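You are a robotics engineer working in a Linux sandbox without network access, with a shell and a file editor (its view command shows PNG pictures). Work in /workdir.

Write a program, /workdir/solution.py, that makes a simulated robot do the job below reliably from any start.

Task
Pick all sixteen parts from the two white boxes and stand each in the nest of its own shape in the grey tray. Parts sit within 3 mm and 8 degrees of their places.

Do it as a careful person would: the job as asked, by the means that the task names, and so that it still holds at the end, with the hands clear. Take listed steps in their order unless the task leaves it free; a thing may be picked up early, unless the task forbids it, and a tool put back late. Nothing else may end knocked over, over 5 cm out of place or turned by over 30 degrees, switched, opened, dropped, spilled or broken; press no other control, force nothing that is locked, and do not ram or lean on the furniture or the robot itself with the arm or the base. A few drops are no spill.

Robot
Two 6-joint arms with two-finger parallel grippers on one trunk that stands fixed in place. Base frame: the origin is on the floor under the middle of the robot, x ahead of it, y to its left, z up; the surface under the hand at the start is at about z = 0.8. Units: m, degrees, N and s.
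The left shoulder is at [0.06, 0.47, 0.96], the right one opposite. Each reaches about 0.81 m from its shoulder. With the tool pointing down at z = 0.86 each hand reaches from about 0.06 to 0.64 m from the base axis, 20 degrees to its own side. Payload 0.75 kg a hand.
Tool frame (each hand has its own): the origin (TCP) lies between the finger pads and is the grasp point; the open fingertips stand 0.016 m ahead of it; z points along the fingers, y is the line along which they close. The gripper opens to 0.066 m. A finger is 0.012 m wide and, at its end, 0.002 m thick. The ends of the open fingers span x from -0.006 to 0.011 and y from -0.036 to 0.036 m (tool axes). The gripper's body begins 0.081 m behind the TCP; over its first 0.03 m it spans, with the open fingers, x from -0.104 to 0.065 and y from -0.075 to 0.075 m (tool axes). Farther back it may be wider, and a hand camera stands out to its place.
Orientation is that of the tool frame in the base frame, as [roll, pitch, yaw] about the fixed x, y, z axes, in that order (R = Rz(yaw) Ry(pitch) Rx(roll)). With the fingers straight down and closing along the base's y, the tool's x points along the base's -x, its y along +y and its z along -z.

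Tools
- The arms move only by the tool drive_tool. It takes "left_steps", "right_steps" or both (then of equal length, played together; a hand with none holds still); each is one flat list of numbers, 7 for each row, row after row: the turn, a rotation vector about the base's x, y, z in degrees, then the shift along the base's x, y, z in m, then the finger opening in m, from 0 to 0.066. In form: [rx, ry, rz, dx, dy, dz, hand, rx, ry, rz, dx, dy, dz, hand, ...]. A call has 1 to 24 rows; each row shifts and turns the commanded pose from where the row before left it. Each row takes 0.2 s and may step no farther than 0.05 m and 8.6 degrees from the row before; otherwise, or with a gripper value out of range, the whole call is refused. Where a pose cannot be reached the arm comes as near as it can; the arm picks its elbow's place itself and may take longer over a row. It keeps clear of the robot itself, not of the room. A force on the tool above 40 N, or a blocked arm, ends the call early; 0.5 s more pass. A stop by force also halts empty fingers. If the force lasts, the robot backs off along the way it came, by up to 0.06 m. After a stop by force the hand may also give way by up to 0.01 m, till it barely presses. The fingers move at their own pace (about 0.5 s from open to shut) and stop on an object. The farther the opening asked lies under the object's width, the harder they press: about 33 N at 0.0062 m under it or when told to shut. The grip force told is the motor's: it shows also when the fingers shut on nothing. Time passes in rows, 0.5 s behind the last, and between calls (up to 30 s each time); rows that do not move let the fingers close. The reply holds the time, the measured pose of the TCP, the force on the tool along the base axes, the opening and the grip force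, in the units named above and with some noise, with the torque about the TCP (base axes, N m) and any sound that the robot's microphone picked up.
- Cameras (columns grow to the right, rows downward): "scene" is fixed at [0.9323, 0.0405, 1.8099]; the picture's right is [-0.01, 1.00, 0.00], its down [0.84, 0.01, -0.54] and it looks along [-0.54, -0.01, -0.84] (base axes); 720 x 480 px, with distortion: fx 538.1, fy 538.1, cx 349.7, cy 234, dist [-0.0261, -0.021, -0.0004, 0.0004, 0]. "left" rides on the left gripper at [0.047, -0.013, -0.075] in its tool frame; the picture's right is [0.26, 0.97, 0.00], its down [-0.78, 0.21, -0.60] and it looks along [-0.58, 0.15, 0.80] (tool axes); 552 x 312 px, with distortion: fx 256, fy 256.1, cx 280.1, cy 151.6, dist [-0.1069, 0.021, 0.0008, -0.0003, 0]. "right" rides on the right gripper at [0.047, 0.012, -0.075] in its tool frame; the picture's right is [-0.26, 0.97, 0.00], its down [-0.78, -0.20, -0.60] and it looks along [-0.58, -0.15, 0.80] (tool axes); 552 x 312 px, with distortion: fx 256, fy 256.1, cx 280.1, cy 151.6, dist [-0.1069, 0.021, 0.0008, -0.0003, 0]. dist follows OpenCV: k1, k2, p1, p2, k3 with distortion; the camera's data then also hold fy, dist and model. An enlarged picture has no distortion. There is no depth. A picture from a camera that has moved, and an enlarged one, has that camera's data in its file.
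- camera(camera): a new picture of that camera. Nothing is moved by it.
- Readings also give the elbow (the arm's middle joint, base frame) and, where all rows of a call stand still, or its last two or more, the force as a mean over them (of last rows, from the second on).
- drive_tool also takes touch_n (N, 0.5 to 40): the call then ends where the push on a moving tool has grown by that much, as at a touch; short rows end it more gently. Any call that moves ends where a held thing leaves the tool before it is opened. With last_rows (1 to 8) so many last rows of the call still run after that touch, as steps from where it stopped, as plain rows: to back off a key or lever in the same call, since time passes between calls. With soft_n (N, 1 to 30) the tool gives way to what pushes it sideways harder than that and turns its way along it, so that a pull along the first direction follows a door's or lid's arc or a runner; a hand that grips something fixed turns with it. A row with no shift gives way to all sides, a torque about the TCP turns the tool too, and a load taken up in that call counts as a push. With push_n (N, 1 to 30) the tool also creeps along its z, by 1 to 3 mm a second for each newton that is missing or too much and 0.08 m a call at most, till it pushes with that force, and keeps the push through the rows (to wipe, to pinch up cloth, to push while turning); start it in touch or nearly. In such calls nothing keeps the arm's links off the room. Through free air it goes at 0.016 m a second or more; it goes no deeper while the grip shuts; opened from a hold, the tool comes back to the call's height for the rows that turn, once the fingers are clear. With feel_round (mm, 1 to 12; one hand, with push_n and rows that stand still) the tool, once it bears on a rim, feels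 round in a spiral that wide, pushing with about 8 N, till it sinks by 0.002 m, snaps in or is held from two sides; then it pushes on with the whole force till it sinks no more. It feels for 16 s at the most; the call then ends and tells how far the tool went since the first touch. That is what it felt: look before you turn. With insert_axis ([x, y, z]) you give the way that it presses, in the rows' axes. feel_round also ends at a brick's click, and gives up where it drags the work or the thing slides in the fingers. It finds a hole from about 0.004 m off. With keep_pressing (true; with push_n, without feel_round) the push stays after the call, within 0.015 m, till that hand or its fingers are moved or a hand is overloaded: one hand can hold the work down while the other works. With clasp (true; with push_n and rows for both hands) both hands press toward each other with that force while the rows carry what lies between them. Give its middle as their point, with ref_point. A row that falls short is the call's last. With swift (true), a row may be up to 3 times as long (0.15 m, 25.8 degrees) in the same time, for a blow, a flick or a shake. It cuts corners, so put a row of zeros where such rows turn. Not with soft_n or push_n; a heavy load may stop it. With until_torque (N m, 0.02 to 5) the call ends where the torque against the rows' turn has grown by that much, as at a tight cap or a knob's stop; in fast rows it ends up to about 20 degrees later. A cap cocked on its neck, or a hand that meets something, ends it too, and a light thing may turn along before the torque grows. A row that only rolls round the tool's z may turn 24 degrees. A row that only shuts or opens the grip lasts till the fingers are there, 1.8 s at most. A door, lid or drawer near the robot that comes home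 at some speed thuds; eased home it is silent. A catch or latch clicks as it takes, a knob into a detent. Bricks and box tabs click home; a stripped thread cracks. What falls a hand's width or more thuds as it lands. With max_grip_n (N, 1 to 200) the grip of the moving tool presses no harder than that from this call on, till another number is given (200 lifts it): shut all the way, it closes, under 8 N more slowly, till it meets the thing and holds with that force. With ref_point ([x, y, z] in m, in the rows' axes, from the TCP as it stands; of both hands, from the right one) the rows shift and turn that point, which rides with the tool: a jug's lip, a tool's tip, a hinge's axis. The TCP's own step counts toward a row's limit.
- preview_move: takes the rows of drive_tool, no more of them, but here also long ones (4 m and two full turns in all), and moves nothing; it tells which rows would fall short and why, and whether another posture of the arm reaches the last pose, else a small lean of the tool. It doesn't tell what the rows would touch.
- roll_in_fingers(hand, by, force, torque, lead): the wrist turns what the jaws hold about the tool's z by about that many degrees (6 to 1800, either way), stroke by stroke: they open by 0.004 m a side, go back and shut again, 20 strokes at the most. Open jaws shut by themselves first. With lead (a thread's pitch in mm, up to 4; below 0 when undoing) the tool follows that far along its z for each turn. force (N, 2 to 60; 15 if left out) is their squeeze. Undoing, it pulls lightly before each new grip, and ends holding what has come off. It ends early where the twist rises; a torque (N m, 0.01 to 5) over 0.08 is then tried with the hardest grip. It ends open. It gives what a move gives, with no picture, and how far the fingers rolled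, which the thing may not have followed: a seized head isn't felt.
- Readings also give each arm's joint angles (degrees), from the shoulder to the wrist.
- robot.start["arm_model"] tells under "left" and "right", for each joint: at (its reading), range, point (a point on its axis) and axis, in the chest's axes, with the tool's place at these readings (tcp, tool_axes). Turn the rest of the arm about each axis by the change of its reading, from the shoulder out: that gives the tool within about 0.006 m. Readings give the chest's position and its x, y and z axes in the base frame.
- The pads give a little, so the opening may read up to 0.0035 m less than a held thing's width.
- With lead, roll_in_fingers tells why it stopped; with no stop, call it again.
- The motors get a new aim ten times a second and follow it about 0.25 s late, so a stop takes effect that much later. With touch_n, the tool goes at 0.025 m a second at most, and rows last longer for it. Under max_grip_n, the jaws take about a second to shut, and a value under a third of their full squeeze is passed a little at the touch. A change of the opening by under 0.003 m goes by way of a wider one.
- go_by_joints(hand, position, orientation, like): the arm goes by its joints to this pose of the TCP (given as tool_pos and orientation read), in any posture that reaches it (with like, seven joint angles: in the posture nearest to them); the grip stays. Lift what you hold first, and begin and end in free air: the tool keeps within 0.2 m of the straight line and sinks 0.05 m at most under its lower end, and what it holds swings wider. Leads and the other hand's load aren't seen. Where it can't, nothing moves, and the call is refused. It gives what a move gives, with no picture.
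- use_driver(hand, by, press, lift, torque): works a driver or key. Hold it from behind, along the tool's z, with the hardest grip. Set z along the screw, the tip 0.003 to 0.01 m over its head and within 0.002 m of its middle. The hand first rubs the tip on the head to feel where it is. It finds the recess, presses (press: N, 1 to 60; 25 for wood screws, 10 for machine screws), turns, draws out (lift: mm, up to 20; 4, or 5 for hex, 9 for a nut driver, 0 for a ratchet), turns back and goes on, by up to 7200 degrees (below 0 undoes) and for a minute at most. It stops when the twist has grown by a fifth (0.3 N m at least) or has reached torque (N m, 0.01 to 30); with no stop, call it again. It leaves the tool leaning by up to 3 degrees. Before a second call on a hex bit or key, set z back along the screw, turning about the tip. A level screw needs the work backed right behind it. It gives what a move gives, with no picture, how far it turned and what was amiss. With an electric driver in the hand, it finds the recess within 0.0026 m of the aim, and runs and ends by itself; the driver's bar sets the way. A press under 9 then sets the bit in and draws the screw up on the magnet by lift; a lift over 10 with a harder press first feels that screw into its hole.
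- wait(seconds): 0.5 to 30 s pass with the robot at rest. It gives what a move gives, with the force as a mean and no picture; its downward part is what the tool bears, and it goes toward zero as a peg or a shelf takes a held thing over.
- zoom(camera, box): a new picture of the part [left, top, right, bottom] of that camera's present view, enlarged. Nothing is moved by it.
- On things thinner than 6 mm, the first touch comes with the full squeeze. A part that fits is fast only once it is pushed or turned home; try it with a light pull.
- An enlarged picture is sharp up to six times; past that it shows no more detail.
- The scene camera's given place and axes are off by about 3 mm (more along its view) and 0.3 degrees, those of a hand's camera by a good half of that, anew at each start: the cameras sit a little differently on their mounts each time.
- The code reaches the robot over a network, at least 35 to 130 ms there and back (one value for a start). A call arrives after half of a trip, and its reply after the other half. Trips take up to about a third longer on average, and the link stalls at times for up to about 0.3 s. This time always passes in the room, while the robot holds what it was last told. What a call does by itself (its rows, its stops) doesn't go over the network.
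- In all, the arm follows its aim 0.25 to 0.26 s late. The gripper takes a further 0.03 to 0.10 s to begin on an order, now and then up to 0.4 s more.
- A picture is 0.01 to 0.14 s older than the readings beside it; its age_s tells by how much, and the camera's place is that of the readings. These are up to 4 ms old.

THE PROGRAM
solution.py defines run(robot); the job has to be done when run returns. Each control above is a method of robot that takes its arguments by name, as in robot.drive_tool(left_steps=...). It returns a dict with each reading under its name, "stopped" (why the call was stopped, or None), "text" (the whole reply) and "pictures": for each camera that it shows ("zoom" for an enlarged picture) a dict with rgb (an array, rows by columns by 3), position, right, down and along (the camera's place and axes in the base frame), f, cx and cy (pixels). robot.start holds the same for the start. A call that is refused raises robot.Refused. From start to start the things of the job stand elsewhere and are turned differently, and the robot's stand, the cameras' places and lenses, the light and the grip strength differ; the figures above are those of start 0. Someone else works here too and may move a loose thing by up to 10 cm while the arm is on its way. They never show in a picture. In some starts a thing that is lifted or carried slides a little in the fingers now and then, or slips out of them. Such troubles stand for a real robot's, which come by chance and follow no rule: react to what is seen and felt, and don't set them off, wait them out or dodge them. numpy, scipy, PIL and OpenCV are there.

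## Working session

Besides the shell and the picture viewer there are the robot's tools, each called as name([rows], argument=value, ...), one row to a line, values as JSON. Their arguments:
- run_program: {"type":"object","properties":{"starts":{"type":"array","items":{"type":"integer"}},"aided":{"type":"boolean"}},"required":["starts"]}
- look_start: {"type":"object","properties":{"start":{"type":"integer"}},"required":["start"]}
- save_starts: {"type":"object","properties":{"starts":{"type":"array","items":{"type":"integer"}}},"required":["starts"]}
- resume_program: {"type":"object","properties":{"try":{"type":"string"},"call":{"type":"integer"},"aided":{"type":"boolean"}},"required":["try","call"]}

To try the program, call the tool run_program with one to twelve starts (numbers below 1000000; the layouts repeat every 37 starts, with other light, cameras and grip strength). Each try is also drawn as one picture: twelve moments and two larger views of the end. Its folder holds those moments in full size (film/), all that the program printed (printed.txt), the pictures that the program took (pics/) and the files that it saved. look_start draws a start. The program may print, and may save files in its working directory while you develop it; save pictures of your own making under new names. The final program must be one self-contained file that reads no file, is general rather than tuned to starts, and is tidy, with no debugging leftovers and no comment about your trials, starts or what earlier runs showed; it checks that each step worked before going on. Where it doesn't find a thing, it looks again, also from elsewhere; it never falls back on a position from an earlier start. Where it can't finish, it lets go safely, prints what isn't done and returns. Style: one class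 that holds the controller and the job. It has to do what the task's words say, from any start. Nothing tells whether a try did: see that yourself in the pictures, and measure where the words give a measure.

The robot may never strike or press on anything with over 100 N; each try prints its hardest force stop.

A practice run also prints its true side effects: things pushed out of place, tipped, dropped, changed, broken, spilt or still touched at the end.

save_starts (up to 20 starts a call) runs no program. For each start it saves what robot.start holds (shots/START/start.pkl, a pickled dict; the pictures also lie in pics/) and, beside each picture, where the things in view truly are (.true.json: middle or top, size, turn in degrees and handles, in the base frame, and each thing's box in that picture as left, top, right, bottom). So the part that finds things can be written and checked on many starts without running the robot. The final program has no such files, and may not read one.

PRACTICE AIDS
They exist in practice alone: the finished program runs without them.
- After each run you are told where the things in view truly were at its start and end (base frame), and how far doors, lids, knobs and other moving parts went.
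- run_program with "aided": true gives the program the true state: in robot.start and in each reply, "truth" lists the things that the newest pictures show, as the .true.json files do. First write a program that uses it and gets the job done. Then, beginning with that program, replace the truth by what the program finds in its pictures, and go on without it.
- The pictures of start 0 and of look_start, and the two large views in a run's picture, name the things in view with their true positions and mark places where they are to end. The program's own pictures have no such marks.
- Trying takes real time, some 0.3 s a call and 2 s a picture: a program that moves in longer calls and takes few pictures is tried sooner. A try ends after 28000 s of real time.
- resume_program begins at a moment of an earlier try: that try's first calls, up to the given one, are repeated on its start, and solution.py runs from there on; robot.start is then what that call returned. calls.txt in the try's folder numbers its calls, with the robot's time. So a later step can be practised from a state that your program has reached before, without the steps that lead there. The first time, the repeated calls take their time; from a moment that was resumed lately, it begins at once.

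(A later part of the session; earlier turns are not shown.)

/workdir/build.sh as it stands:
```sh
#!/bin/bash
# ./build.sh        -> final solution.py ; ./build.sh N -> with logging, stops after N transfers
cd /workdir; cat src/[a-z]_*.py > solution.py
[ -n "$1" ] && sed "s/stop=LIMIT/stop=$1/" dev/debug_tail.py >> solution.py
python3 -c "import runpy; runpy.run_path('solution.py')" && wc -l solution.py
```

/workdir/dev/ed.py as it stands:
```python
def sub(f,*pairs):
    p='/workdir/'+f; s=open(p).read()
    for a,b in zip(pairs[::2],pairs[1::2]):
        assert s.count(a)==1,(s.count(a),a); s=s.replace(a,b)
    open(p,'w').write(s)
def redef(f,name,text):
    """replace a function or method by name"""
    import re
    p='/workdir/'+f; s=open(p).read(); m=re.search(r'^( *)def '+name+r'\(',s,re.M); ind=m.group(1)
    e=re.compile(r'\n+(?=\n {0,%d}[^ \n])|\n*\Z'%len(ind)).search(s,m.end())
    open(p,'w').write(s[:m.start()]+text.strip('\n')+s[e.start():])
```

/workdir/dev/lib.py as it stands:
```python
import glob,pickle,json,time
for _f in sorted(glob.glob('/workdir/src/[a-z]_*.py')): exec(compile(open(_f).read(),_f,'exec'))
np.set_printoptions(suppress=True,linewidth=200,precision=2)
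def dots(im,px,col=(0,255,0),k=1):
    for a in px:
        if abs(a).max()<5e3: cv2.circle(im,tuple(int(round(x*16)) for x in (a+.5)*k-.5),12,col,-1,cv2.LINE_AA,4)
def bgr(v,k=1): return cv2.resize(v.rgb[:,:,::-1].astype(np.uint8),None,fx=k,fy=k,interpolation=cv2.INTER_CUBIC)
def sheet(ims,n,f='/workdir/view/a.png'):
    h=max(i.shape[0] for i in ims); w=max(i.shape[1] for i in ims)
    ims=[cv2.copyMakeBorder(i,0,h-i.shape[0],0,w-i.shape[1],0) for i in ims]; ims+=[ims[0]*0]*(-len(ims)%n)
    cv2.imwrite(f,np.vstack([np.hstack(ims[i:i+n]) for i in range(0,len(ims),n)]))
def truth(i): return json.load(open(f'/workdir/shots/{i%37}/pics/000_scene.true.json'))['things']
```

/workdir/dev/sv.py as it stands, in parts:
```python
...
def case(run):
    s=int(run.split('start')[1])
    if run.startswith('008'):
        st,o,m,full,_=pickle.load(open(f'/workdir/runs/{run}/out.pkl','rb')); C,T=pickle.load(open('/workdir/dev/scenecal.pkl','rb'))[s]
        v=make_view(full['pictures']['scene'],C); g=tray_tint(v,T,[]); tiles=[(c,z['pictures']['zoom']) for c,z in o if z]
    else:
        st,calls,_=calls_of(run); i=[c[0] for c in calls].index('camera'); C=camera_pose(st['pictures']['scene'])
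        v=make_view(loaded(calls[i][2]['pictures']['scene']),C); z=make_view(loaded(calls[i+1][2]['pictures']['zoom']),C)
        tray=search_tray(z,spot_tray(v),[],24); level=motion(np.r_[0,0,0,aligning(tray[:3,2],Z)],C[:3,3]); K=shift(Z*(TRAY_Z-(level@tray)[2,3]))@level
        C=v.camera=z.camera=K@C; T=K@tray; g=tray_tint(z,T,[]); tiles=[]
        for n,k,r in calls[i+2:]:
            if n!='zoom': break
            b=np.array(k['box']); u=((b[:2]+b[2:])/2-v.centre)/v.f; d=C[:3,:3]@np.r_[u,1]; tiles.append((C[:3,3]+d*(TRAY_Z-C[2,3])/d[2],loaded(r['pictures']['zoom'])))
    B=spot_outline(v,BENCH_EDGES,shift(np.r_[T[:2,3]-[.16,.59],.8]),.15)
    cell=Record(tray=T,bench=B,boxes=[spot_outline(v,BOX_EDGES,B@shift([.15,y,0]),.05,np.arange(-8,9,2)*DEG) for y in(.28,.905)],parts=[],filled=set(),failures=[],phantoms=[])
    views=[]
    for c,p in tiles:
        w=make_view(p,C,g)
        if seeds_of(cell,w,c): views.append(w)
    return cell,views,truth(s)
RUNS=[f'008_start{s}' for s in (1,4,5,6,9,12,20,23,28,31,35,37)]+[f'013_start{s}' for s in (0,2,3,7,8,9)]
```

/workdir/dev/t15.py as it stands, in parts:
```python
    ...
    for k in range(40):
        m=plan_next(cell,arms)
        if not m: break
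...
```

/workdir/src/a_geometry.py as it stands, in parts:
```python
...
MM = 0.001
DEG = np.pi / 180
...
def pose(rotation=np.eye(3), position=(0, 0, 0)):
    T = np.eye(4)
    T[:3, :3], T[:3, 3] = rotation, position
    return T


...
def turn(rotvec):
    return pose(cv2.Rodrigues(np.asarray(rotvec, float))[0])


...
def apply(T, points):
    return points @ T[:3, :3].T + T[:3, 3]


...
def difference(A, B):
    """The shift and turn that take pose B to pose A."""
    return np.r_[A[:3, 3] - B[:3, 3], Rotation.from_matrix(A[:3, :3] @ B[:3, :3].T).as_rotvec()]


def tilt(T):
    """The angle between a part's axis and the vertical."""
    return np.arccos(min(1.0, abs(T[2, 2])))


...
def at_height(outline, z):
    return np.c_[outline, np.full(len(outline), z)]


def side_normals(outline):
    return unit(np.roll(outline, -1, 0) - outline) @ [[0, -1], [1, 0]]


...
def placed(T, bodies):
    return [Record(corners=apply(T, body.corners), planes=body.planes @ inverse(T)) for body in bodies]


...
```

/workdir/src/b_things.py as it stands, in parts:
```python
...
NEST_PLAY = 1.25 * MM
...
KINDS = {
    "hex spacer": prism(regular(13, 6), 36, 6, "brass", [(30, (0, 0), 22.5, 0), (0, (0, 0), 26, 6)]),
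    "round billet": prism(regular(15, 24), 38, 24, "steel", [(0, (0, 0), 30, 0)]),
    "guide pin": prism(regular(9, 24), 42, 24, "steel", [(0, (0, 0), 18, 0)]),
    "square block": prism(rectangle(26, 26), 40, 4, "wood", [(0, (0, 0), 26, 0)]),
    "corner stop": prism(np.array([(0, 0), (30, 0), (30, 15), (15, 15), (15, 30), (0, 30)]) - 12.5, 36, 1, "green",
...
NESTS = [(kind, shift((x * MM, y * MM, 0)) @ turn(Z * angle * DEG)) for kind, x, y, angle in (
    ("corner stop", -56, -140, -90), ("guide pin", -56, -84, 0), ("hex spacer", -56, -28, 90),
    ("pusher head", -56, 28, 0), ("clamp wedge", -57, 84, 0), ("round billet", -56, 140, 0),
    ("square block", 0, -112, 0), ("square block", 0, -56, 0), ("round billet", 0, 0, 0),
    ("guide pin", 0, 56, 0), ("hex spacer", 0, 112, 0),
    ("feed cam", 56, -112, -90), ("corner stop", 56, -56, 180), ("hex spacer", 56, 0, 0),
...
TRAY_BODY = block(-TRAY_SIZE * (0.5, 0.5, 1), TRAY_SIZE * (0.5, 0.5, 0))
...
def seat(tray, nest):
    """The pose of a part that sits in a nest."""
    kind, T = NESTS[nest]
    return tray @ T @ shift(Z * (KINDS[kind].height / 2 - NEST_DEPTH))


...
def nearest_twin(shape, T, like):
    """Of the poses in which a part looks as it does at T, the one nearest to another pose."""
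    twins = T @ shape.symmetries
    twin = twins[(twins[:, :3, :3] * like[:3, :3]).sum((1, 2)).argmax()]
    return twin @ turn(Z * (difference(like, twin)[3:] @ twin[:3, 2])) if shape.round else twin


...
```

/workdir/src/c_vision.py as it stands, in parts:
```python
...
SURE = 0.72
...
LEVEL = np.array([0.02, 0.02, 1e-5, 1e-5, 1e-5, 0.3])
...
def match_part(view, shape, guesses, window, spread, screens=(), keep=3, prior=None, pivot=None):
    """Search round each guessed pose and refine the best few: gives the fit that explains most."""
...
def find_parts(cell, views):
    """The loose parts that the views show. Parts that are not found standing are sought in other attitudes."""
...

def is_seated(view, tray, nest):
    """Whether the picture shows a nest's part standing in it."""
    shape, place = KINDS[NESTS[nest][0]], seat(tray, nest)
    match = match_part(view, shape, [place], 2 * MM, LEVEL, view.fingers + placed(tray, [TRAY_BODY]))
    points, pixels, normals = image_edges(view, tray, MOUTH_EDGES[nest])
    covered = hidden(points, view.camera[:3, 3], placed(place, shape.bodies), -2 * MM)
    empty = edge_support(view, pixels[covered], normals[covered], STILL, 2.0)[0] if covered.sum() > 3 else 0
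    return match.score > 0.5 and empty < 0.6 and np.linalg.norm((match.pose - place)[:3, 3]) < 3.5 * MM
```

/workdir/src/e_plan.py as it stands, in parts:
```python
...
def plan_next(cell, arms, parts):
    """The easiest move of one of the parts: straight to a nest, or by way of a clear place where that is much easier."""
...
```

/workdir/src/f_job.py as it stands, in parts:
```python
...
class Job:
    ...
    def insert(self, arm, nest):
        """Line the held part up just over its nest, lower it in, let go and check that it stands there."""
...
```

```bash
cd /workdir && python3 - <<'E'
import sys; sys.path.insert(0,'/workdir/dev')
from ed import *
redef('src/c_vision.py','is_seated','''
def is_seated(view, tray, nest):
    """Whether the picture shows a nest's part standing in it."""
    shape, place = KINDS[NESTS[nest][0]], seat(tray, nest)
    match = match_part(view, shape, [place], 2 * MM, LEVEL, view.fingers + placed(tray, [TRAY_BODY]))
    off, askew = np.linalg.norm(difference(nearest_twin(shape, match.pose, place), place).reshape(2, 3), axis=1)
    return match.score > 0.5 and off < 3 * MM and askew < 7 * DEG
''')
sub('dev/t15.py','plan_next(cell,arms)','plan_next(cell,arms,cell.parts)')
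E
grep -h "seated" runs/013*/log.txt | grep True | python3 -c "
import sys,re,numpy as np
R={}
for l in sys.stdin:
    v=np.array(re.findall(r'\[([-\d. e+]+)\]',l)[-1].split(),float); R.setdefault(l.split()[5],[]).append([np.hypot(*v[:2]),abs(v[2])])
for k,v in R.items(): print(k,len(v),np.percentile(v,[50,90,100],axis=0).T.round(1).tolist())
"
python3 - <<'E'
import sys; sys.path.insert(0,'/workdir/dev')
from lib import *
from scipy.optimize import linprog
# largest turn that a part can have inside its nest
for k,s in KINDS.items():
    if s.round or k=='corner stop': continue
    n=side_normals(s.outline); b=(n*s.outline).sum(1)+NEST_PLAY
    for a in np.arange(0,31,.25):
        P=apply(turn(Z*a*DEG),at_height(s.outline,0))[:,:2]
        if not linprog([0,0],n,b-(P@n.T).max(0),bounds=[(None,None)]*2).success: break
    print(k,a)
E
```

```text
round 25 [[1.1, 1.7, 1.8], [2.9, 5.7, 6.7]]
hex 35 [[1.3, 1.8, 2.0], [0.6, 1.5, 1.8]]
square 18 [[1.3, 2.0, 2.2], [0.2, 0.7, 1.3]]
clamp 25 [[1.3, 1.9, 2.2], [0.3, 0.6, 0.7]]
pusher 10 [[1.4, 1.8, 1.9], [0.2, 0.4, 0.6]]
feed 10 [[1.3, 1.7, 1.7], [0.6, 2.8, 5.1]]
guide 22 [[1.2, 1.7, 1.9], [1.2, 2.5, 3.6]]
corner 21 [[1.2, 1.8, 1.9], [0.3, 0.5, 1.2]]
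hex spacer 14.25
square block 6.0
clamp wedge 5.25
feed cam 9.75
pusher head 4.25
```

```bash
cd /workdir && ./build.sh 45 && cat > dev/t22.py <<'E'
from sv import *
import sys
for run in (RUNS[int(sys.argv[1])::2] if len(sys.argv[1])<2 else sys.argv[1:]):
    t0=time.time(); cell,views,tr=case(run); off=np.r_[cell.tray[:2,3]-tr[0]['centre'][:2],0]; P=find_parts(cell,views); out=[]
    for p in P:
        d,tl=min([(np.linalg.norm(p.pose[:3,3]-off-t['centre']),t['tilt']) for t in tr if t['name']==p.kind] or [(0,0)])
        if d>.005 or p.score<SURE or abs(tilt(p.pose)/DEG-min(tl,180-tl))>4: out.append(f"{p.kind[:5]} s{p.score:.2f} d{d/MM:.0f} t{tilt(p.pose)/DEG:.0f}/{tl}")
    print(run,len(P),out,round(time.time()-t0),flush=True)
E
cd dev; (python3 t22.py 0 > /tmp/a0.txt 2>&1 &) ; (python3 t22.py 1 > /tmp/a1.txt 2>&1 &)
```

```text
1597 solution.py
```

run_program(starts=[3,5,11,12,20,23,28,35], aided=true)

```text
start 3: the simulator could not run this start; take another

start 5: the simulator could not run this start; take another

start 11: the program ran to its end; ended at 821 s after 461 calls; force stops 9, the hardest at 55 N; side effects: none; picture: runs/014_start11/film.png
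truly, at the start (base frame, m): grey nest tray middle [0.553, -0.075, 0.811], turned -93.0 degrees; hex spacer middle [0.68, -0.422, 0.822], turned -58.0 degrees; hex spacer middle [0.474, 0.291, 0.822], turned 15.0 degrees; hex spacer middle [0.548, 0.405, 0.818], turned 36.0 degrees; round billet middle [0.428, 0.243, 0.819], turned 174.0 degrees; round billet middle [0.53, 0.287, 0.823], turned 179.0 degrees; guide pin middle [0.578, 0.227, 0.825], turned 1.0 degrees; guide pin middle [0.68, 0.218, 0.821], turned -89.0 degrees; square block middle [0.429, -0.487, 0.82], turned -109.0 degrees; square block middle [0.696, -0.259, 0.82], turned -45.0 degrees; corner stop middle [0.474, 0.364, 0.818], turned -93.0 degrees; corner stop middle [0.493, -0.35, 0.822], turned -172.0 degrees; clamp wedge middle [0.535, 0.186, 0.822], turned 56.0 degrees; clamp wedge middle [0.46, -0.577, 0.818], turned -59.0 degrees; feed cam middle [0.514, -0.42, 0.822], turned -44.0 degrees; feed cam middle [0.638, -0.323, 0.822], turned -96.0 degrees
truly, at the end (base frame, m): grey nest tray middle [0.553, -0.075, 0.811], turned -93.0 degrees; hex spacer middle [0.495, -0.099, 0.826], turned 27.0 degrees; hex spacer middle [0.474, 0.291, 0.822], turned 15.0 degrees; hex spacer middle [0.559, 0.037, 0.826], turned -3.0 degrees; round billet middle [0.505, 0.068, 0.827], turned 146.0 degrees; round billet middle [0.553, -0.074, 0.827], turned -106.0 degrees; guide pin middle [0.556, -0.019, 0.829], turned 24.0 degrees; guide pin middle [0.68, 0.218, 0.821], turned -89.0 degrees; square block middle [0.547, -0.187, 0.828], turned -93.0 degrees; square block middle [0.752, -0.33, 0.82], turned -45.0 degrees; corner stop middle [0.474, 0.364, 0.818], turned -93.0 degrees; corner stop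 middle [0.491, -0.214, 0.826], turned -93.0 degrees; clamp wedge middle [0.535, 0.186, 0.822], turned 56.0 degrees; clamp wedge middle [0.501, 0.012, 0.826], turned 87.0 degrees; feed cam middle [0.601, -0.195, 0.826], turned 177.0 degrees; feed cam middle [0.638, -0.324, 0.822], turned -96.0 degrees
Looking again, because the square block is not where it was seen.
Looking again, because the right arm was stopped (stopped in row 4 (right hand): the force on the tool passed its limit at 40 N (the readings are from after the stop); the commanded pose is now the measured one).
Looking again, because the right arm was stopped (stopped in row 4 (right hand): the force on the tool passed its limit at 45 N (the readings are from after the stop); the commanded pose is now the measured one).
Looking again, because the right arm was stopped (stopped in row 5 (right hand): the force on the tool passed its limit at 52 N (the readings are from after the stop); the commanded pose is now the measured one).
Looking again, because the right arm was stopped (stopped in row 4 (right hand): the force on the tool passed its limit at 40 N (the readings are from after the stop); the commanded pose is now the measured one).
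Looking again, because the right arm was stopped (stopped in row 5 (right hand): the force on the tool passed its limit at 40 N (the readings are from after the stop); the commanded pose is now the measured one).
Looking again, because the right arm was stopped (stopped in row 4 (right hand): the force on the tool passed its limit at 40 N (the readings are from after the stop); the commanded pose is now the measured one).
Looking again, because the right arm was stopped (stopped in row 5 (right hand): the force on the tool passed its limit at 55 N (the readings are from after the stop); the commanded pose is now the measured one).
Looking again, because the right arm was stopped (stopped in row 4 (right hand): the force on the tool passed its limit at 43 N (the readings are from after the stop); the commanded pose is now the measured one).
Looking again, because the right arm was stopped (stopped in row 4 (right hand): the force on the tool passed its limit at 49 N (the readings are from after the stop); the commanded pose is now the measured one).
Not done: no part in the nest for guide pin, square block, corner stop, hex spacer, clamp wedge, feed cam

start 12: the program ran to its end; ended at 1529 s after 918 calls; force stops 0; side effects: none; picture: runs/014_start12/film.png
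truly, at the start (base frame, m): grey nest tray middle [0.431, 0.132, 0.811], turned 90.0 degrees; hex spacer middle [0.279, -0.199, 0.818], turned -173.0 degrees; hex spacer middle [0.341, 0.417, 0.822], turned 112.0 degrees; hex spacer middle [0.274, 0.381, 0.818], turned 148.0 degrees; round billet middle [0.371, 0.499, 0.823], turned 105.0 degrees; round billet middle [0.307, 0.588, 0.819], turned -76.0 degrees; guide pin middle [0.453, 0.365, 0.825], turned 74.0 degrees; guide pin middle [0.485, 0.516, 0.825], turned -56.0 degrees; square block middle [0.541, -0.295, 0.82], turned 89.0 degrees; square block middle [0.299, -0.347, 0.82], turned 9.0 degrees; corner stop middle [0.366, 0.599, 0.818], turned -29.0 degrees; corner stop middle [0.326, -0.398, 0.818], turned -90.0 degrees; clamp wedge middle [0.376, 0.35, 0.822], turned -124.0 degrees; clamp wedge middle [0.415, -0.27, 0.822], turned -13.0 degrees; feed cam middle [0.483, -0.143, 0.822], turned 59.0 degrees; feed cam middle [0.632, -0.096, 0.818], turned 27.0 degrees
truly, at the end (base frame, m): grey nest tray middle [0.431, 0.132, 0.811], turned 90.0 degrees; hex spacer middle [0.43, 0.02, 0.826], turned -119.0 degrees; hex spacer middle [0.488, 0.159, 0.826], turned 90.0 degrees; hex spacer middle [0.375, 0.132, 0.826], turned 119.0 degrees; round billet middle [0.487, -0.009, 0.827], turned -15.0 degrees; round billet middle [0.431, 0.131, 0.827], turned -143.0 degrees; guide pin middle [0.487, 0.215, 0.829], turned 59.0 degrees; guide pin middle [0.43, 0.076, 0.829], turned -104.0 degrees; square block middle [0.541, -0.295, 0.82], turned 89.0 degrees; square block middle [0.432, 0.243, 0.828], turned 180.0 degrees; corner stop middle [0.378, 0.19, 0.826], turned 0.0 degrees; corner stop middle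 [0.485, 0.274, 0.826], turned 90.0 degrees; clamp wedge middle [0.374, 0.076, 0.826], turned 0.0 degrees; clamp wedge middle [0.487, 0.047, 0.826], turned -90.0 degrees; feed cam middle [0.37, 0.02, 0.826], turned 91.0 degrees; feed cam middle [0.376, 0.248, 0.826], turned 0.0 degrees
Looking again, because the square block is not where it was seen.
Looking again, because the square block is not where it was seen.
Looking again, because the square block is not where it was seen.
Looking again, because the fingers did not close on the square block.
Looking again, because the square block is not where it was seen.
Looking again, because the fingers did not close on the square block.
Looking again, because the square block is not where it was seen.
Looking again, because the square block is not seen standing in its nest.
Looking again, because the square block is not where it was seen.
Looking again, because the fingers did not get round the square block.
Looking again, because the square block is not where it was seen.
Looking again, because the square block is not where it was seen.
Looking again, because the square block is not where it was seen.
Looking again, because the square block is not where it was seen.
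Looking again, because the square block is not where it was seen.
Looking again, because the square block is not where it was seen.
Not done: no part in the nest for square block

start 20: the program ran to its end; ended at 638 s after 275 calls; force stops 0; side effects: none; picture: runs/014_start20/film.png
truly, at the start (base frame, m): grey nest tray middle [0.484, 0.02, 0.811], turned -92.0 degrees; hex spacer middle [0.569, -0.442, 0.811], turned 92.0 degrees; hex spacer middle [0.513, 0.386, 0.822], turned 79.0 degrees; hex spacer middle [0.44, 0.252, 0.822], turned 127.0 degrees; round billet middle [0.543, 0.267, 0.823], turned -91.0 degrees; round billet middle [0.456, 0.522, 0.819], turned -3.0 degrees; guide pin middle [0.35, 0.063, 0.821], turned 166.0 degrees; guide pin middle [0.507, 0.495, 0.821], turned 112.0 degrees; square block middle [0.327, -0.348, 0.82], turned -4.0 degrees; square block middle [0.355, -0.14, 0.82], turned -51.0 degrees; corner stop middle [0.378, 0.529, 0.818], turned 75.0 degrees; corner stop middle [0.528, -0.246, 0.822], turned -89.0 degrees; clamp wedge middle [0.458, 0.47, 0.818], turned 92.0 degrees; clamp wedge middle [0.407, -0.333, 0.822], turned 127.0 degrees; feed cam middle [0.358, -0.474, 0.818], turned 177.0 degrees; feed cam middle [0.349, -0.061, 0.818], turned -12.0 degrees
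truly, at the end (base frame, m): grey nest tray middle [0.496, -0.008, 0.811], turned -92.0 degrees; hex spacer middle [0.569, -0.442, 0.811], turned 92.0 degrees; hex spacer middle [0.513, 0.386, 0.822], turned 79.0 degrees; hex spacer middle [0.44, 0.252, 0.822], turned 127.0 degrees; round billet middle [0.542, 0.269, 0.819], turned -17.0 degrees; round billet middle [0.456, 0.522, 0.819], turned -3.0 degrees; guide pin middle [0.35, 0.063, 0.821], turned 166.0 degrees; guide pin middle [0.507, 0.495, 0.821], turned 112.0 degrees; square block middle [0.327, -0.348, 0.82], turned -4.0 degrees; square block middle [0.355, -0.14, 0.82], turned -51.0 degrees; corner stop middle [0.378, 0.529, 0.818], turned 75.0 degrees; corner stop middle [0.528, -0.246, 0.822], turned -89.0 degrees; clamp wedge middle [0.458, 0.47, 0.818], turned 92.0 degrees; clamp wedge middle [0.407, -0.333, 0.822], turned 127.0 degrees; feed cam middle [0.358, -0.474, 0.818], turned 177.0 degrees; feed cam middle [0.349, -0.061, 0.818], turned -12.0 degrees
Looking again, because the hex spacer is not where it was seen.
Looking again, because the corner stop is not where it was seen.
Looking again, because the corner stop is not where it was seen.
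Looking again, because the corner stop is not where it was seen.
Looking again, because the round billet is not where it was seen.
Looking again, because the round billet is not where it was seen.
Looking again, because the round billet is not where it was seen.
Looking again, because the round billet is not where it was seen.
Not done: no part in the nest for corner stop, guide pin, hex spacer, pusher head, clamp wedge, round billet, square block, square block, round billet, guide pin, hex spacer, feed cam, corner stop, hex spacer, clamp wedge, feed cam

start 23: the simulator could not run this start; take another

start 28: the simulator could not run this start; take another

start 35: the program ran to its end; ended at 1055 s after 573 calls; force stops 0; side effects: none; picture: runs/014_start35/film.png
truly, at the start (base frame, m): grey nest tray middle [0.474, -0.088, 0.811], turned -93.0 degrees; hex spacer middle [0.614, -0.431, 0.824], turned 103.0 degrees; hex spacer middle [0.459, 0.237, 0.822], turned 101.0 degrees; hex spacer middle [0.341, 0.28, 0.818], turned 0.0 degrees; round billet middle [0.513, 0.139, 0.823], turned 119.0 degrees; round billet middle [0.446, 0.167, 0.823], turned 109.0 degrees; guide pin middle [0.43, 0.372, 0.821], turned 94.0 degrees; guide pin middle [0.416, 0.295, 0.825], turned -151.0 degrees; square block middle [0.536, -0.44, 0.824], turned 64.0 degrees; square block middle [0.472, -0.402, 0.824], turned -164.0 degrees; corner stop middle [0.374, 0.17, 0.822], turned 165.0 degrees; corner stop middle [0.405, -0.447, 0.822], turned 66.0 degrees; clamp wedge middle [0.332, 0.043, 0.818], turned 28.0 degrees; clamp wedge middle [0.335, -0.173, 0.818], turned 27.0 degrees; feed cam middle [0.355, -0.556, 0.818],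 turned -88.0 degrees; feed cam middle [0.535, -0.547, 0.818], turned 161.0 degrees
truly, at the end (base frame, m): grey nest tray middle [0.474, -0.088, 0.811], turned -93.0 degrees; hex spacer middle [0.531, -0.091, 0.826], turned -122.0 degrees; hex spacer middle [0.48, 0.024, 0.826], turned 57.0 degrees; hex spacer middle [0.417, -0.114, 0.826], turned -32.0 degrees; round billet middle [0.424, 0.054, 0.827], turned 167.0 degrees; round billet middle [0.475, -0.088, 0.827], turned 62.0 degrees; guide pin middle [0.414, -0.169, 0.829], turned 27.0 degrees; guide pin middle [0.477, -0.032, 0.829], turned -160.0 degrees; square block middle [0.473, -0.143, 0.828], turned -2.0 degrees; square block middle [0.47, -0.199, 0.828], turned 178.0 degrees; corner stop middle [0.414, -0.228, 0.826], turned -93.0 degrees; corner stop middle [0.526, -0.149, 0.826], turned 177.0 degrees; clamp wedge middle [0.533, -0.035, 0.826], turned 178.0 degrees; clamp wedge middle [0.422, -0.001, 0.826], turned 87.0 degrees; feed cam middle [0.54, 0.02, 0.826], turned -93.0 degrees; feed cam middle [0.525, -0.207, 0.826], turned 179.0 degrees
Looking again, because the round billet is not where it was seen.
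Looking again, because the round billet is not where it was seen.
Looking again, because the feed cam is not seen standing in its nest.
All sixteen parts stand in their nests.
```

```bash
cd /workdir; ls -d runs/014*; ls runs/014_start3 2>/dev/null; cat /tmp/a0.txt /tmp/a1.txt; for s in 11 12 20 35; do tail -1 runs/014_start$s/log.txt; done; echo; dev/L 014_start20 0 90 200 | head -50
```

```text
runs/014_start11
runs/014_start12
runs/014_start20
runs/014_start23
runs/014_start28
runs/014_start3
runs/014_start35
runs/014_start5
log.txt
pics
printed.txt
solution.py
008_start1 16 ['feed  s0.92 d5 t0/0', 'feed  s0.88 d6 t19/19', 'corne s0.85 d5 t0/0'] 21
008_start5 16 ['guide s0.70 d280 t33/0'] 54
008_start9 16 ['feed  s0.92 d5 t0/0'] 18
008_start20 16 [] 20
008_start28 16 ['feed  s0.95 d5 t0/0', 'squar s0.61 d1 t0/0'] 138
008_start35 16 ['feed  s0.92 d8 t0/0', 'feed  s0.91 d7 t0/0'] 15
013_start0 16 ['feed  s0.90 d5 t0/0'] 17
013_start3 15 ['squar s0.66 d1 t0/0'] 37
013_start8 16 [] 18
008_start4 16 [] 15
008_start6 16 ['pushe s0.72 d0 t0/0'] 59
008_start12 16 ['guide s0.81 d2 t6/0'] 18
008_start23 16 ['feed  s0.92 d6 t0/0', 'corne s0.89 d6 t0/0', 'feed  s0.84 d7 t0/0'] 19
008_start31 16 ['feed  s0.93 d5 t0/0', 'corne s0.87 d6 t0/0'] 124
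[461 821s c282] END
[918 1529s c432] END
[275 638s c441] END
[573 1054s c297] END

[2 travel [ 1.1 -0.6 -1.3 0.2 -0.2 -0.2]
[3 travel [-1. 1.3 -3.8 -0.1 0. -0.1]
[17 SURVEY tray [486. 20.] filled 0 clamp 407,-333 t0 s95; pushe 626,-265 t0 s95; squar 356,-140 t0 s92; hex s 570,-442 t89 s92; guide 509,496 t0 s92; feed 349,-65 t0 s91; corne 527,-243 t0 s91; round
[18 travel [-3.5 0.1 -1.6 0.3 0.4 -0.1]
[19 calib left [-2.3 6.4 7.2 -2.5 1.9 1.2] 321 0.92
[20 travel [ 2.5 -1.1 1. -0.1 -0.2 0.3]
[21 calib left [ 5. 2.8 -0.7 -0.2 -0.2 0.1] 349 0.89
[22 travel [ 0.6 0.2 3.1 -0.1 -0.3 -0. ]
[23 calib left [-1.9 1.2 0.2 -0.3 -0.2 -0.1] 350 0.91
[25 travel [-0.9 -0.7 -1.7 -0.1 0.1 -0.3]
[26 calib left [-11.7 26.9 -0.3 -0.1 -0. 0.1] 303 0.91
[27 travel [ 0.1 0.8 0.4 -0.2 -0.2 0.1]
[28 calib left [-4.7 15.7 2.6 0.3 0.4 0.8] 206 0.91
[29 travel [ 1.4 1.3 -2. 0.2 -0.5 0.2]
[30 travel [-0.1 -1. -0.8 0.1 0.1 0.1]
[31 calib right [-8.8 32.6 -1. -4. -3. 2.1] 318 0.89
[32 travel [-0.9 -1.4 -1.3 -0.5 0.4 0.1]
[33 calib right [-2.6 -0.7 0.1 0.1 0.3 0.1] 209 0.89
[34 travel [ 0.2 1.1 2.7 0.1 -0.2 -0.2]
[35 calib right [-1.6 -1.1 -0.8 -0.7 -1.2 -0.4] 301 0.89
[37 travel [ 1.3 0.3 -0.4 -0.1 -0.3 -0.4]
[38 calib right [0.3 0. 0.1 0.3 0.3 0. ] 323 0.89
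[39 travel [-0.3 -0.5 -0.3 -0.3 0.2 0. ]
[40 calib right [ 0.4 0.5 0.3 0. -0.2 -0.1] 290 0.89
[40 MOVE left hex spacer [514.7 386.6] nest 10 w 22 cost 0.01 0.00 lean [0, 0] q5 [30, -23]
[41 travel [-0.2 0.2 0.1 0.1 -0.2 0.2]
[42 travel [-0.8 -0.6 -1. -0. 0.5 0.1]
[43 FAIL see_part the hex spacer is not where it was seen 0
[45 travel [-0.7 -0.1 -0.9 0.2 -0.2 -0.1]
[60 SURVEY tray [497.3 -7.5] filled 0 pushe 626,-265 t0 s95; guide 509,496 t0 s95; clamp 407,-333 t0 s94; corne 527,-243 t0 s92; squar 356,-140 t0 s92; hex s 570,-442 t89 s91; feed 349,-65 t0 s91; hex
[60 MOVE right corner stop [ 526.6 -243.1] nest 0 w 30 cost 0.00 0.02 lean [0, 0] q5 [24, 42]
[61 travel [-0.7 -0.2 0.2 -0.2 -0. -0.1]
[62 FAIL see_part the corner stop is not where it was seen 0
[64 travel [-0.9 0.6 0. 0.2 -0.2 -0.2]
[78 SURVEY tray [497.3 -7.5] filled 0 pushe 626,-265 t0 s96; guide 509,496 t0 s95; clamp 407,-333 t0 s95; guide 352,64 t0 s92; hex s 570,-442 t89 s92; feed 349,-65 t0 s91; squar 356,-140 t0 s91; round
[78 MOVE right corner stop [ 526.6 -243.1] nest 0 w 30 cost 0.00 0.02 lean [0, 0] q5 [25, 42]
[79 travel [ 1.1 0.1 -0.3 -0.4 -0.1 0.3]
[80 FAIL see_part the corner stop is not where it was seen 0
[82 travel [-0.7 0.2 -0.3 0.3 0. -0. ]
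```

```bash
cd /workdir && for s in 3 5 23 28; do echo == $s; ls -la --time-style=full-iso runs/014_start$s/log.txt | cut -c30-80; cat runs/014_start$s/printed.txt | cut -c1-200 | tail -5; grep -E "FAIL|SURVEY" runs/014_start$s/log.txt | cut -c1-170; tail -2 runs/014_start$s/log.txt; ls runs/014_start$s/pics | tail -1; done; ls -la --time-style=full-iso runs/014_start{11,12,20,35}/log.txt | cut -c30-100; dmesg 2>/dev/null | tail -5; cat /sys/fs/cgroup/memory.events /sys/fs/cgroup/memory.max /sys/fs/cgroup/memory.peak 2>/dev/null; ps aux --sort=-rss | head -5 | cut -c1-150
```

```text
== 3
6 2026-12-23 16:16:24.986978722 +0000 runs/014_star
Looking again, because the guide pin is not where it was seen.
Looking again, because the guide pin is not where it was seen.
[17 7s c28] SURVEY tray [477.2   0.2] filled 0 clamp 391,-487 t0 s95; round 473,461 t0 s95; round 408,495 t0 s92; squar 411,-286 t0 s92; clamp 340,163 t0 s92; guide 535,3
[236 388s c99] FAIL see_part the guide pin is not where it was seen 49
[253 394s c157] SURVEY tray [477.2   0.2] filled 9 clamp 391,-487 t0 s95; squar 506,-102 t67 s93; corne 533,496 t0 s91; feed  725,-237 t0 s90; feed  695,-170 t0 s89; hex 
[255 435s c158] FAIL see_part the guide pin is not where it was seen 0
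[255 435s c158] FAIL see_part the guide pin is not where it was seen 0
[257 441s c158]   travel [ 1.1  0.5  0.2 -0.2 -0.2  0.3]
294_zoom.png
== 5
9 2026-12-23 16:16:27.754978855 +0000 runs/014_star
Looking again, because the guide pin is not where it was seen.
[17 7s c53] SURVEY tray [502.2 -78.4] filled 0 feed  373,-467 t0 s94; clamp 398,376 t0 s93; round 580,370 t0 s93; corne 441,-472 t0 s93; clamp 486,-349 t0 s92; squar 674,
[43 100s c56] FAIL see_part the guide pin is not where it was seen 0
[59 106s c105] SURVEY tray [502.2 -78.4] filled 0 round 580,370 t0 s95; feed  373,-467 t0 s94; corne 441,-472 t0 s94; clamp 398,376 t0 s93; clamp 486,-349 t0 s91; squar 5
[209 422s c219]   steer [ 0.9  1.5 -0.5  0.2  0.1  0.1]
[211 426s c219]   steer [-2.1 -1.6  0.1 -0.2 -0.1 -0.5]
240_left.png
== 23
 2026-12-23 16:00:12.090937338 +0000 runs/014_start
[17 8s c19] SURVEY tray [477.  -94.1] filled 0 corne 442,399 t0 s94; feed  388,-477 t0 s93; hex s 549,384 t0 s92; guide 451,298 t0 s90; corne 374,-592 t0 s89; pushe 339,-
[142 220s c25]   steer [-0.2 -0.2  0.4  0.1  0.1 -0.1]
[144 224s c25]   steer [-0.6  2.2 -2.3  0.1  0.4  0.3]
171_left.png
== 28
 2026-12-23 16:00:11.083302997 +0000 runs/014_start
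Looking again, because the left arm was stopped (stopped in row 7 (left hand): the held thing left the tool; the commanded pose is now the measured one).
[17 8s c27] SURVEY tray [381.   23.4] filled 0 feed  291,-267 t0 s95; feed  251,-139 t0 s94; clamp 299,-474 t0 s93; corne 398,-491 t0 s92; clamp 238,131 t0 s92; guide 344
[49 104s c30] FAIL steer the left arm was stopped (stopped in row 7 (left hand): the held thing left the tool; the commanded pose is now the measured one) 
[66 109s c55] SURVEY tray [381.   23.4] filled 0 round 430,367 t0 s106; feed  291,-267 t0 s95; clamp 299,-474 t0 s93; corne 398,-491 t0 s92; clamp 238,131 t0 s92; corne 4
[112 195s c56]   travel [-0.5  0.9 -1.5 -0.1  0.3 -0.4]
[114 197s c56]   travel [-0.7  0.6  0.5  0.1  0.2  0.2]
133_right.png
2 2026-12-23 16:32:48.271025730 +0000 runs/014_start11/log.txt
5 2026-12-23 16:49:00.467072207 +0000 runs/014_start12/log.txt
3 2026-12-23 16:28:53.779014519 +0000 runs/014_start20/log.txt
2 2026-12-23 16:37:13.287038399 +0000 runs/014_start35/log.txt
USER       PID %CPU %MEM    VSZ   RSS TTY      STAT START   TIME COMMAND
root         1  0.4  0.3  65356 13424 ?        S<Ll 13:15   1:03 /process_api --firecracker-init --addr 0.0.0.0:2024 --max-ws-buffer-size 32768 --bloc
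agent     5267  0.0  0.1   7112  4216 ?        R    16:51   0:00 ps aux --sort=-rss
agent      445  0.0  0.0   6112  3460 ?        Ss   13:15   0:00 bash /dev/fd/3
```

```bash
cd /workdir && for s in 11 35 12; do echo == $s; grep -E "FAIL|SURVEY|MOVE" runs/014_start$s/log.txt | grep -B1 -A1 FAIL | sed -E 's/ [0-9]+s c[0-9]+\]//; s/ +/ /g; s/tray \[[^]]*\]//' | cut -c1-150 | head -$([ $s = 11 ] && echo 12 || echo 42); done
```

```text
== 11
[135 MOVE right square block [ 697.9 -259.1] nest 7 w 26 cost 5.79 3.95 lean [30, 30] q5 [-38, 61]
[137 FAIL see_part the square block is not where it was seen 0
[153 SURVEY  filled 5 squar 754,-330 t0 s112; feed 636,-323 t0 s92; clamp 539,187 t0 s92; clamp 461,-576 t0 s92; corne 476,368 t0 s86; hex s 681,-424 
--
[283 MOVE right square block [ 753.8 -330.4] nest 7 w 26 cost 73.33 10.78 lean [45, 45] q5 [120, 85]
[289 FAIL steer the right arm was stopped (stopped in row 4 (right hand): the force on the tool passed its limit at 40 N (the readings are from after 
[306 SURVEY  filled 10 squar 754,-330 t0 s112; clamp 539,186 t0 s93; feed 635,-323 t0 s92; corne 476,368 t0 s87; guide 683,218 t0 s86; hex s 478,292 t
[306 MOVE right square block [ 753.8 -330.4] nest 7 w 26 cost 85.43 10.78 lean [45, 45] q5 [120, 85]
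[310 FAIL steer the right arm was stopped (stopped in row 4 (right hand): the force on the tool passed its limit at 45 N (the readings are from after 
[328 SURVEY  filled 10 squar 754,-330 t0 s112; clamp 539,186 t0 s93; feed 635,-323 t0 s93; corne 476,368 t0 s86; guide 683,218 t0 s83; hex s 478,292 t
[328 MOVE right square block [ 753.8 -330.4] nest None w 26 cost 77.76 16.80 lean [60, 60] q5 [-90, -113]
[331 FAIL steer the right arm was stopped (stopped in row 5 (right hand): the force on the tool passed its limit at 52 N (the readings are from after 
== 35
[369 MOVE left round billet [441.8 170.1] nest 8 w 30 cost 5.62 17.78 lean [34, 45] q5 [78, 65]
[372 FAIL see_part the round billet is not where it was seen 46
[388 SURVEY  filled 12 feed 342,-554 t0 s93; hex s 606,-431 t0 s90; clamp 327,46 t0 s84; round 420,80 t62 s76 MISSING []
[388 MOVE left round billet [419.8 79.8] nest 8 w 30 cost 2.85 17.78 lean [18, 45] q5 [120, 65]
[390 FAIL see_part the round billet is not where it was seen 45
[406 SURVEY  filled 12 feed 342,-554 t0 s94; hex s 606,-431 t0 s90; clamp 327,46 t0 s84; round 440,169 t0 s80 MISSING []
--
[495 MOVE left feed cam [344.5 -50.9] nest 15 w 34 cost 3.52 9.01 lean [30, 30] q5 [4, 57]
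[514 FAIL insert the feed cam is not seen standing in its nest 
[530 SURVEY  filled 15 hex s 606,-431 t0 s90 MISSING []
== 12
[304 MOVE right square block [ 304.6 -345.9] nest None w 26 cost 0.00 0.00 lean [0, 0] q5 [18, -26]
[307 FAIL see_part the square block is not where it was seen 0
[323 SURVEY  filled 11 pushe 571,-68 t0 s90; feed 639,-100 t0 s84; clamp 420,-269 t0 s83; squar 546,-295 t0 s79; squar 305,-346 t0 s80 MISSING []
[323 MOVE right square block [ 304.6 -345.9] nest None w 26 cost 0.00 0.00 lean [0, 0] q5 [18, -26]
[325 FAIL see_part the square block is not where it was seen 42
[341 SURVEY  filled 11 pushe 571,-68 t0 s91; clamp 420,-269 t0 s83; feed 639,-100 t0 s83; squar 546,-295 t0 s80; squar 610,593 t23 s71 MISSING []
[390 MOVE left square block [594.5 431.9] nest 7 w 26 cost 4.10 10.79 lean [30, 45] q5 [58, -117]
[393 FAIL see_part the square block is not where it was seen 0
[409 SURVEY  filled 11 pushe 571,-68 t0 s91; clamp 420,-269 t0 s85; feed 639,-100 t0 s83; squar 546,-295 t0 s79; squar 610,593 t23 s72 MISSING []
--
[413 MOVE left square block [608.4 599.8] nest 6 w 26 cost 2.56 0.97 lean [8, 15] q5 [66, 44]
[421 FAIL pick the fingers did not close on the square block 
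[437 SURVEY  filled 11 pushe 571,-68 t0 s91; clamp 420,-269 t0 s85; feed 639,-100 t0 s83; squar 546,-295 t0 s79; squar 589,489 t49 s61 MISSING []
[486 MOVE left square block [594.4 479.3] nest 6 w 26 cost 1.87 0.97 lean [13, 15] q5 [12, 44]
[489 FAIL see_part the square block is not where it was seen 47
[505 SURVEY  filled 11 pushe 571,-68 t0 s91; clamp 420,-269 t0 s85; feed 639,-100 t0 s84; squar 546,-295 t0 s79; squar 610,593 t23 s71 MISSING []
--
[507 MOVE left square block [600.7 591.2] nest 6 w 26 cost 2.19 3.58 lean [10, 30] q5 [-107, 23]
[518 FAIL pick the fingers did not close on the square block 
[534 SURVEY  filled 11 pushe 571,-68 t0 s90; clamp 420,-269 t0 s85; feed 639,-100 t0 s83; squar 546,-295 t0 s79; squar 305,-346 t0 s82 MISSING []
[534 MOVE right square block [ 304.6 -345.9] nest None w 26 cost 0.00 0.00 lean [0, 0] q5 [18, -26]
[549 FAIL see_part the square block is not where it was seen 0
[565 SURVEY  filled 11 squar 306,19 t0 s108; pushe 571,-68 t0 s91; clamp 420,-269 t0 s85; feed 639,-100 t0 s81; squar 546,-295 t0 s78 MISSING []
[565 MOVE left square block [306.1 19. ] nest 6 w 26 cost 0.00 0.01 lean [0, 0] q5 [-28, 31]
[585 FAIL insert the square block is not seen standing in its nest 
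[601 SURVEY  filled 12 pushe 571,-68 t0 s90; clamp 420,-269 t0 s85; feed 639,-100 t0 s83; squar 546,-295 t0 s79 MISSING []
--
[716 MOVE right square block [ 545.8 -294.5] nest None w 26 cost 44.60 1.88 lean [15, 15] q5 [-59, -105]
[719 FAIL see_part the square block is not where it was seen 48
[735 SURVEY  filled 15 squar 546,-295 t0 s79 MISSING []
[735 MOVE right square block [ 545.8 -294.6] nest None w 26 cost 44.42 1.88 lean [15, 15] q5 [-59, -105]
[742 FAIL pick the fingers did not get round the square block 
[759 SURVEY  filled 15 squar 451,261 t85 s75 MISSING []
[759 MOVE left square block [450.7 261.3] nest 7 w 26 cost 7.74 10.79 lean [42, 45] q5 [-60, -117]
[761 FAIL see_part the square block is not where it was seen 0
[777 SURVEY  filled 15 squar 453,259 t57 s92 MISSING []
[777 MOVE left square block [452.9 259.2] nest 7 w 26 cost 9.25 1.01 lean [47, 15] q5 [3, 49]
[779 FAIL see_part the square block is not where it was seen 0
[795 SURVEY  filled 15 squar 453,259 t57 s93 MISSING []
[795 MOVE left square block [452.9 259.1] nest 7 w 26 cost 9.33 1.01 lean [47, 15] q5 [3, 49]
[797 FAIL see_part the square block is not where it was seen 0
[813 SURVEY  filled 15 squar 546,-295 t0 s79 MISSING []
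```

```bash
cd /workdir && timeout 550 python3 dev/replay.py 014_start12 307 325 412 414 549 585 719 737 739; cp view/a.png view/b.png; dev/L 014_start12 409 421 130; dev/L 014_start12 735 742 130
```

```text
Looking again, because the square block is not where it was seen.
Looking again, because the square block is not where it was seen.
Looking again, because the square block is not where it was seen.
Looking again, because the fingers did not close on the square block.
Looking again, because the square block is not where it was seen.
Looking again, because the fingers did not close on the square block.
Looking again, because the square block is not where it was seen.
Looking again, because the square block is not seen standing in its nest.
Looking again, because the square block is not where it was seen.
[409 SURVEY tray [435.6 132.2] filled 11 pushe 571,-68 t0 s91; clamp 420,-269 t0 s85; feed 639,-100 t0 s83; squar 546,-295 t0 s79;
[409 MOVE left square block [610. 592.8] nest 6 w 26 cost 4.14 0.97 lean [21, 15] q5 [-23, 44]
[410 travel [-0.7 0.5 0.8 0.1 0.4 0.2]
[411 part 62 [ -9.6 -1.1 -12.7 0.2 -5.6 -7.5]
[411 MOVE left square block [600.5 591.7] nest 7 w 26 cost 1.14 4.39 lean [11, 30] q5 [71, 76]
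[412 travel [ 0.7 -0.5 -1.1 -0.2 0.1 -0.1]
[413 part 57 [ 8. 8.1 11.5 -3.5 -4.4 6. ]
[413 MOVE left square block [608.4 599.8] nest 6 w 26 cost 2.56 0.97 lean [8, 15] q5 [66, 44]
[414 travel [-0.4 0.7 -0.4 0.1 0.1 0. ]
[415 part 66 [-0.8 -6. 3.4 2.8 0.4 0.6]
[416 steer [ 0. -1.2 -0.6 -0. 0. -0. ]
[417 part 61 [ 0.8 1.8 3. 0.2 0.1 -0.2]
[418 steer [ 0.5 0.6 0.1 0.1 -0.1 0.3]
[421 steer [ 0.1 0.1 0.9 0.3 -0.2 -0.1]
[421 FAIL pick the fingers did not close on the square block 
[735 SURVEY tray [435.6 132.2] filled 15 squar 546,-295 t0 s79 MISSING []
[735 MOVE right square block [ 545.8 -294.6] nest None w 26 cost 44.42 1.88 lean [15, 15] q5 [-59, -105]
[736 travel [-0.6 -0.1 -1.8 -0. 0.1 -0.1]
[737 part 56 [-2.7 -1.3 -0. -0. 0. 1.2]
[738 steer [ 1.2 -0.6 -0.1 -0.1 0.1 -0. ]
[739 part 79 [ 0.2 0.4 -0. -0. -0. -0.1]
[740 steer [ 3.7 4.3 13.6 0.6 -1.6 -0.5]
[741 steer [ 4. 4.4 13.4 0.6 -1.9 -0.4]
[742 steer [ 3.8 4.3 13.5 0.6 -1.8 -0.4]
[742 FAIL pick the fingers did not get round the square block 
```

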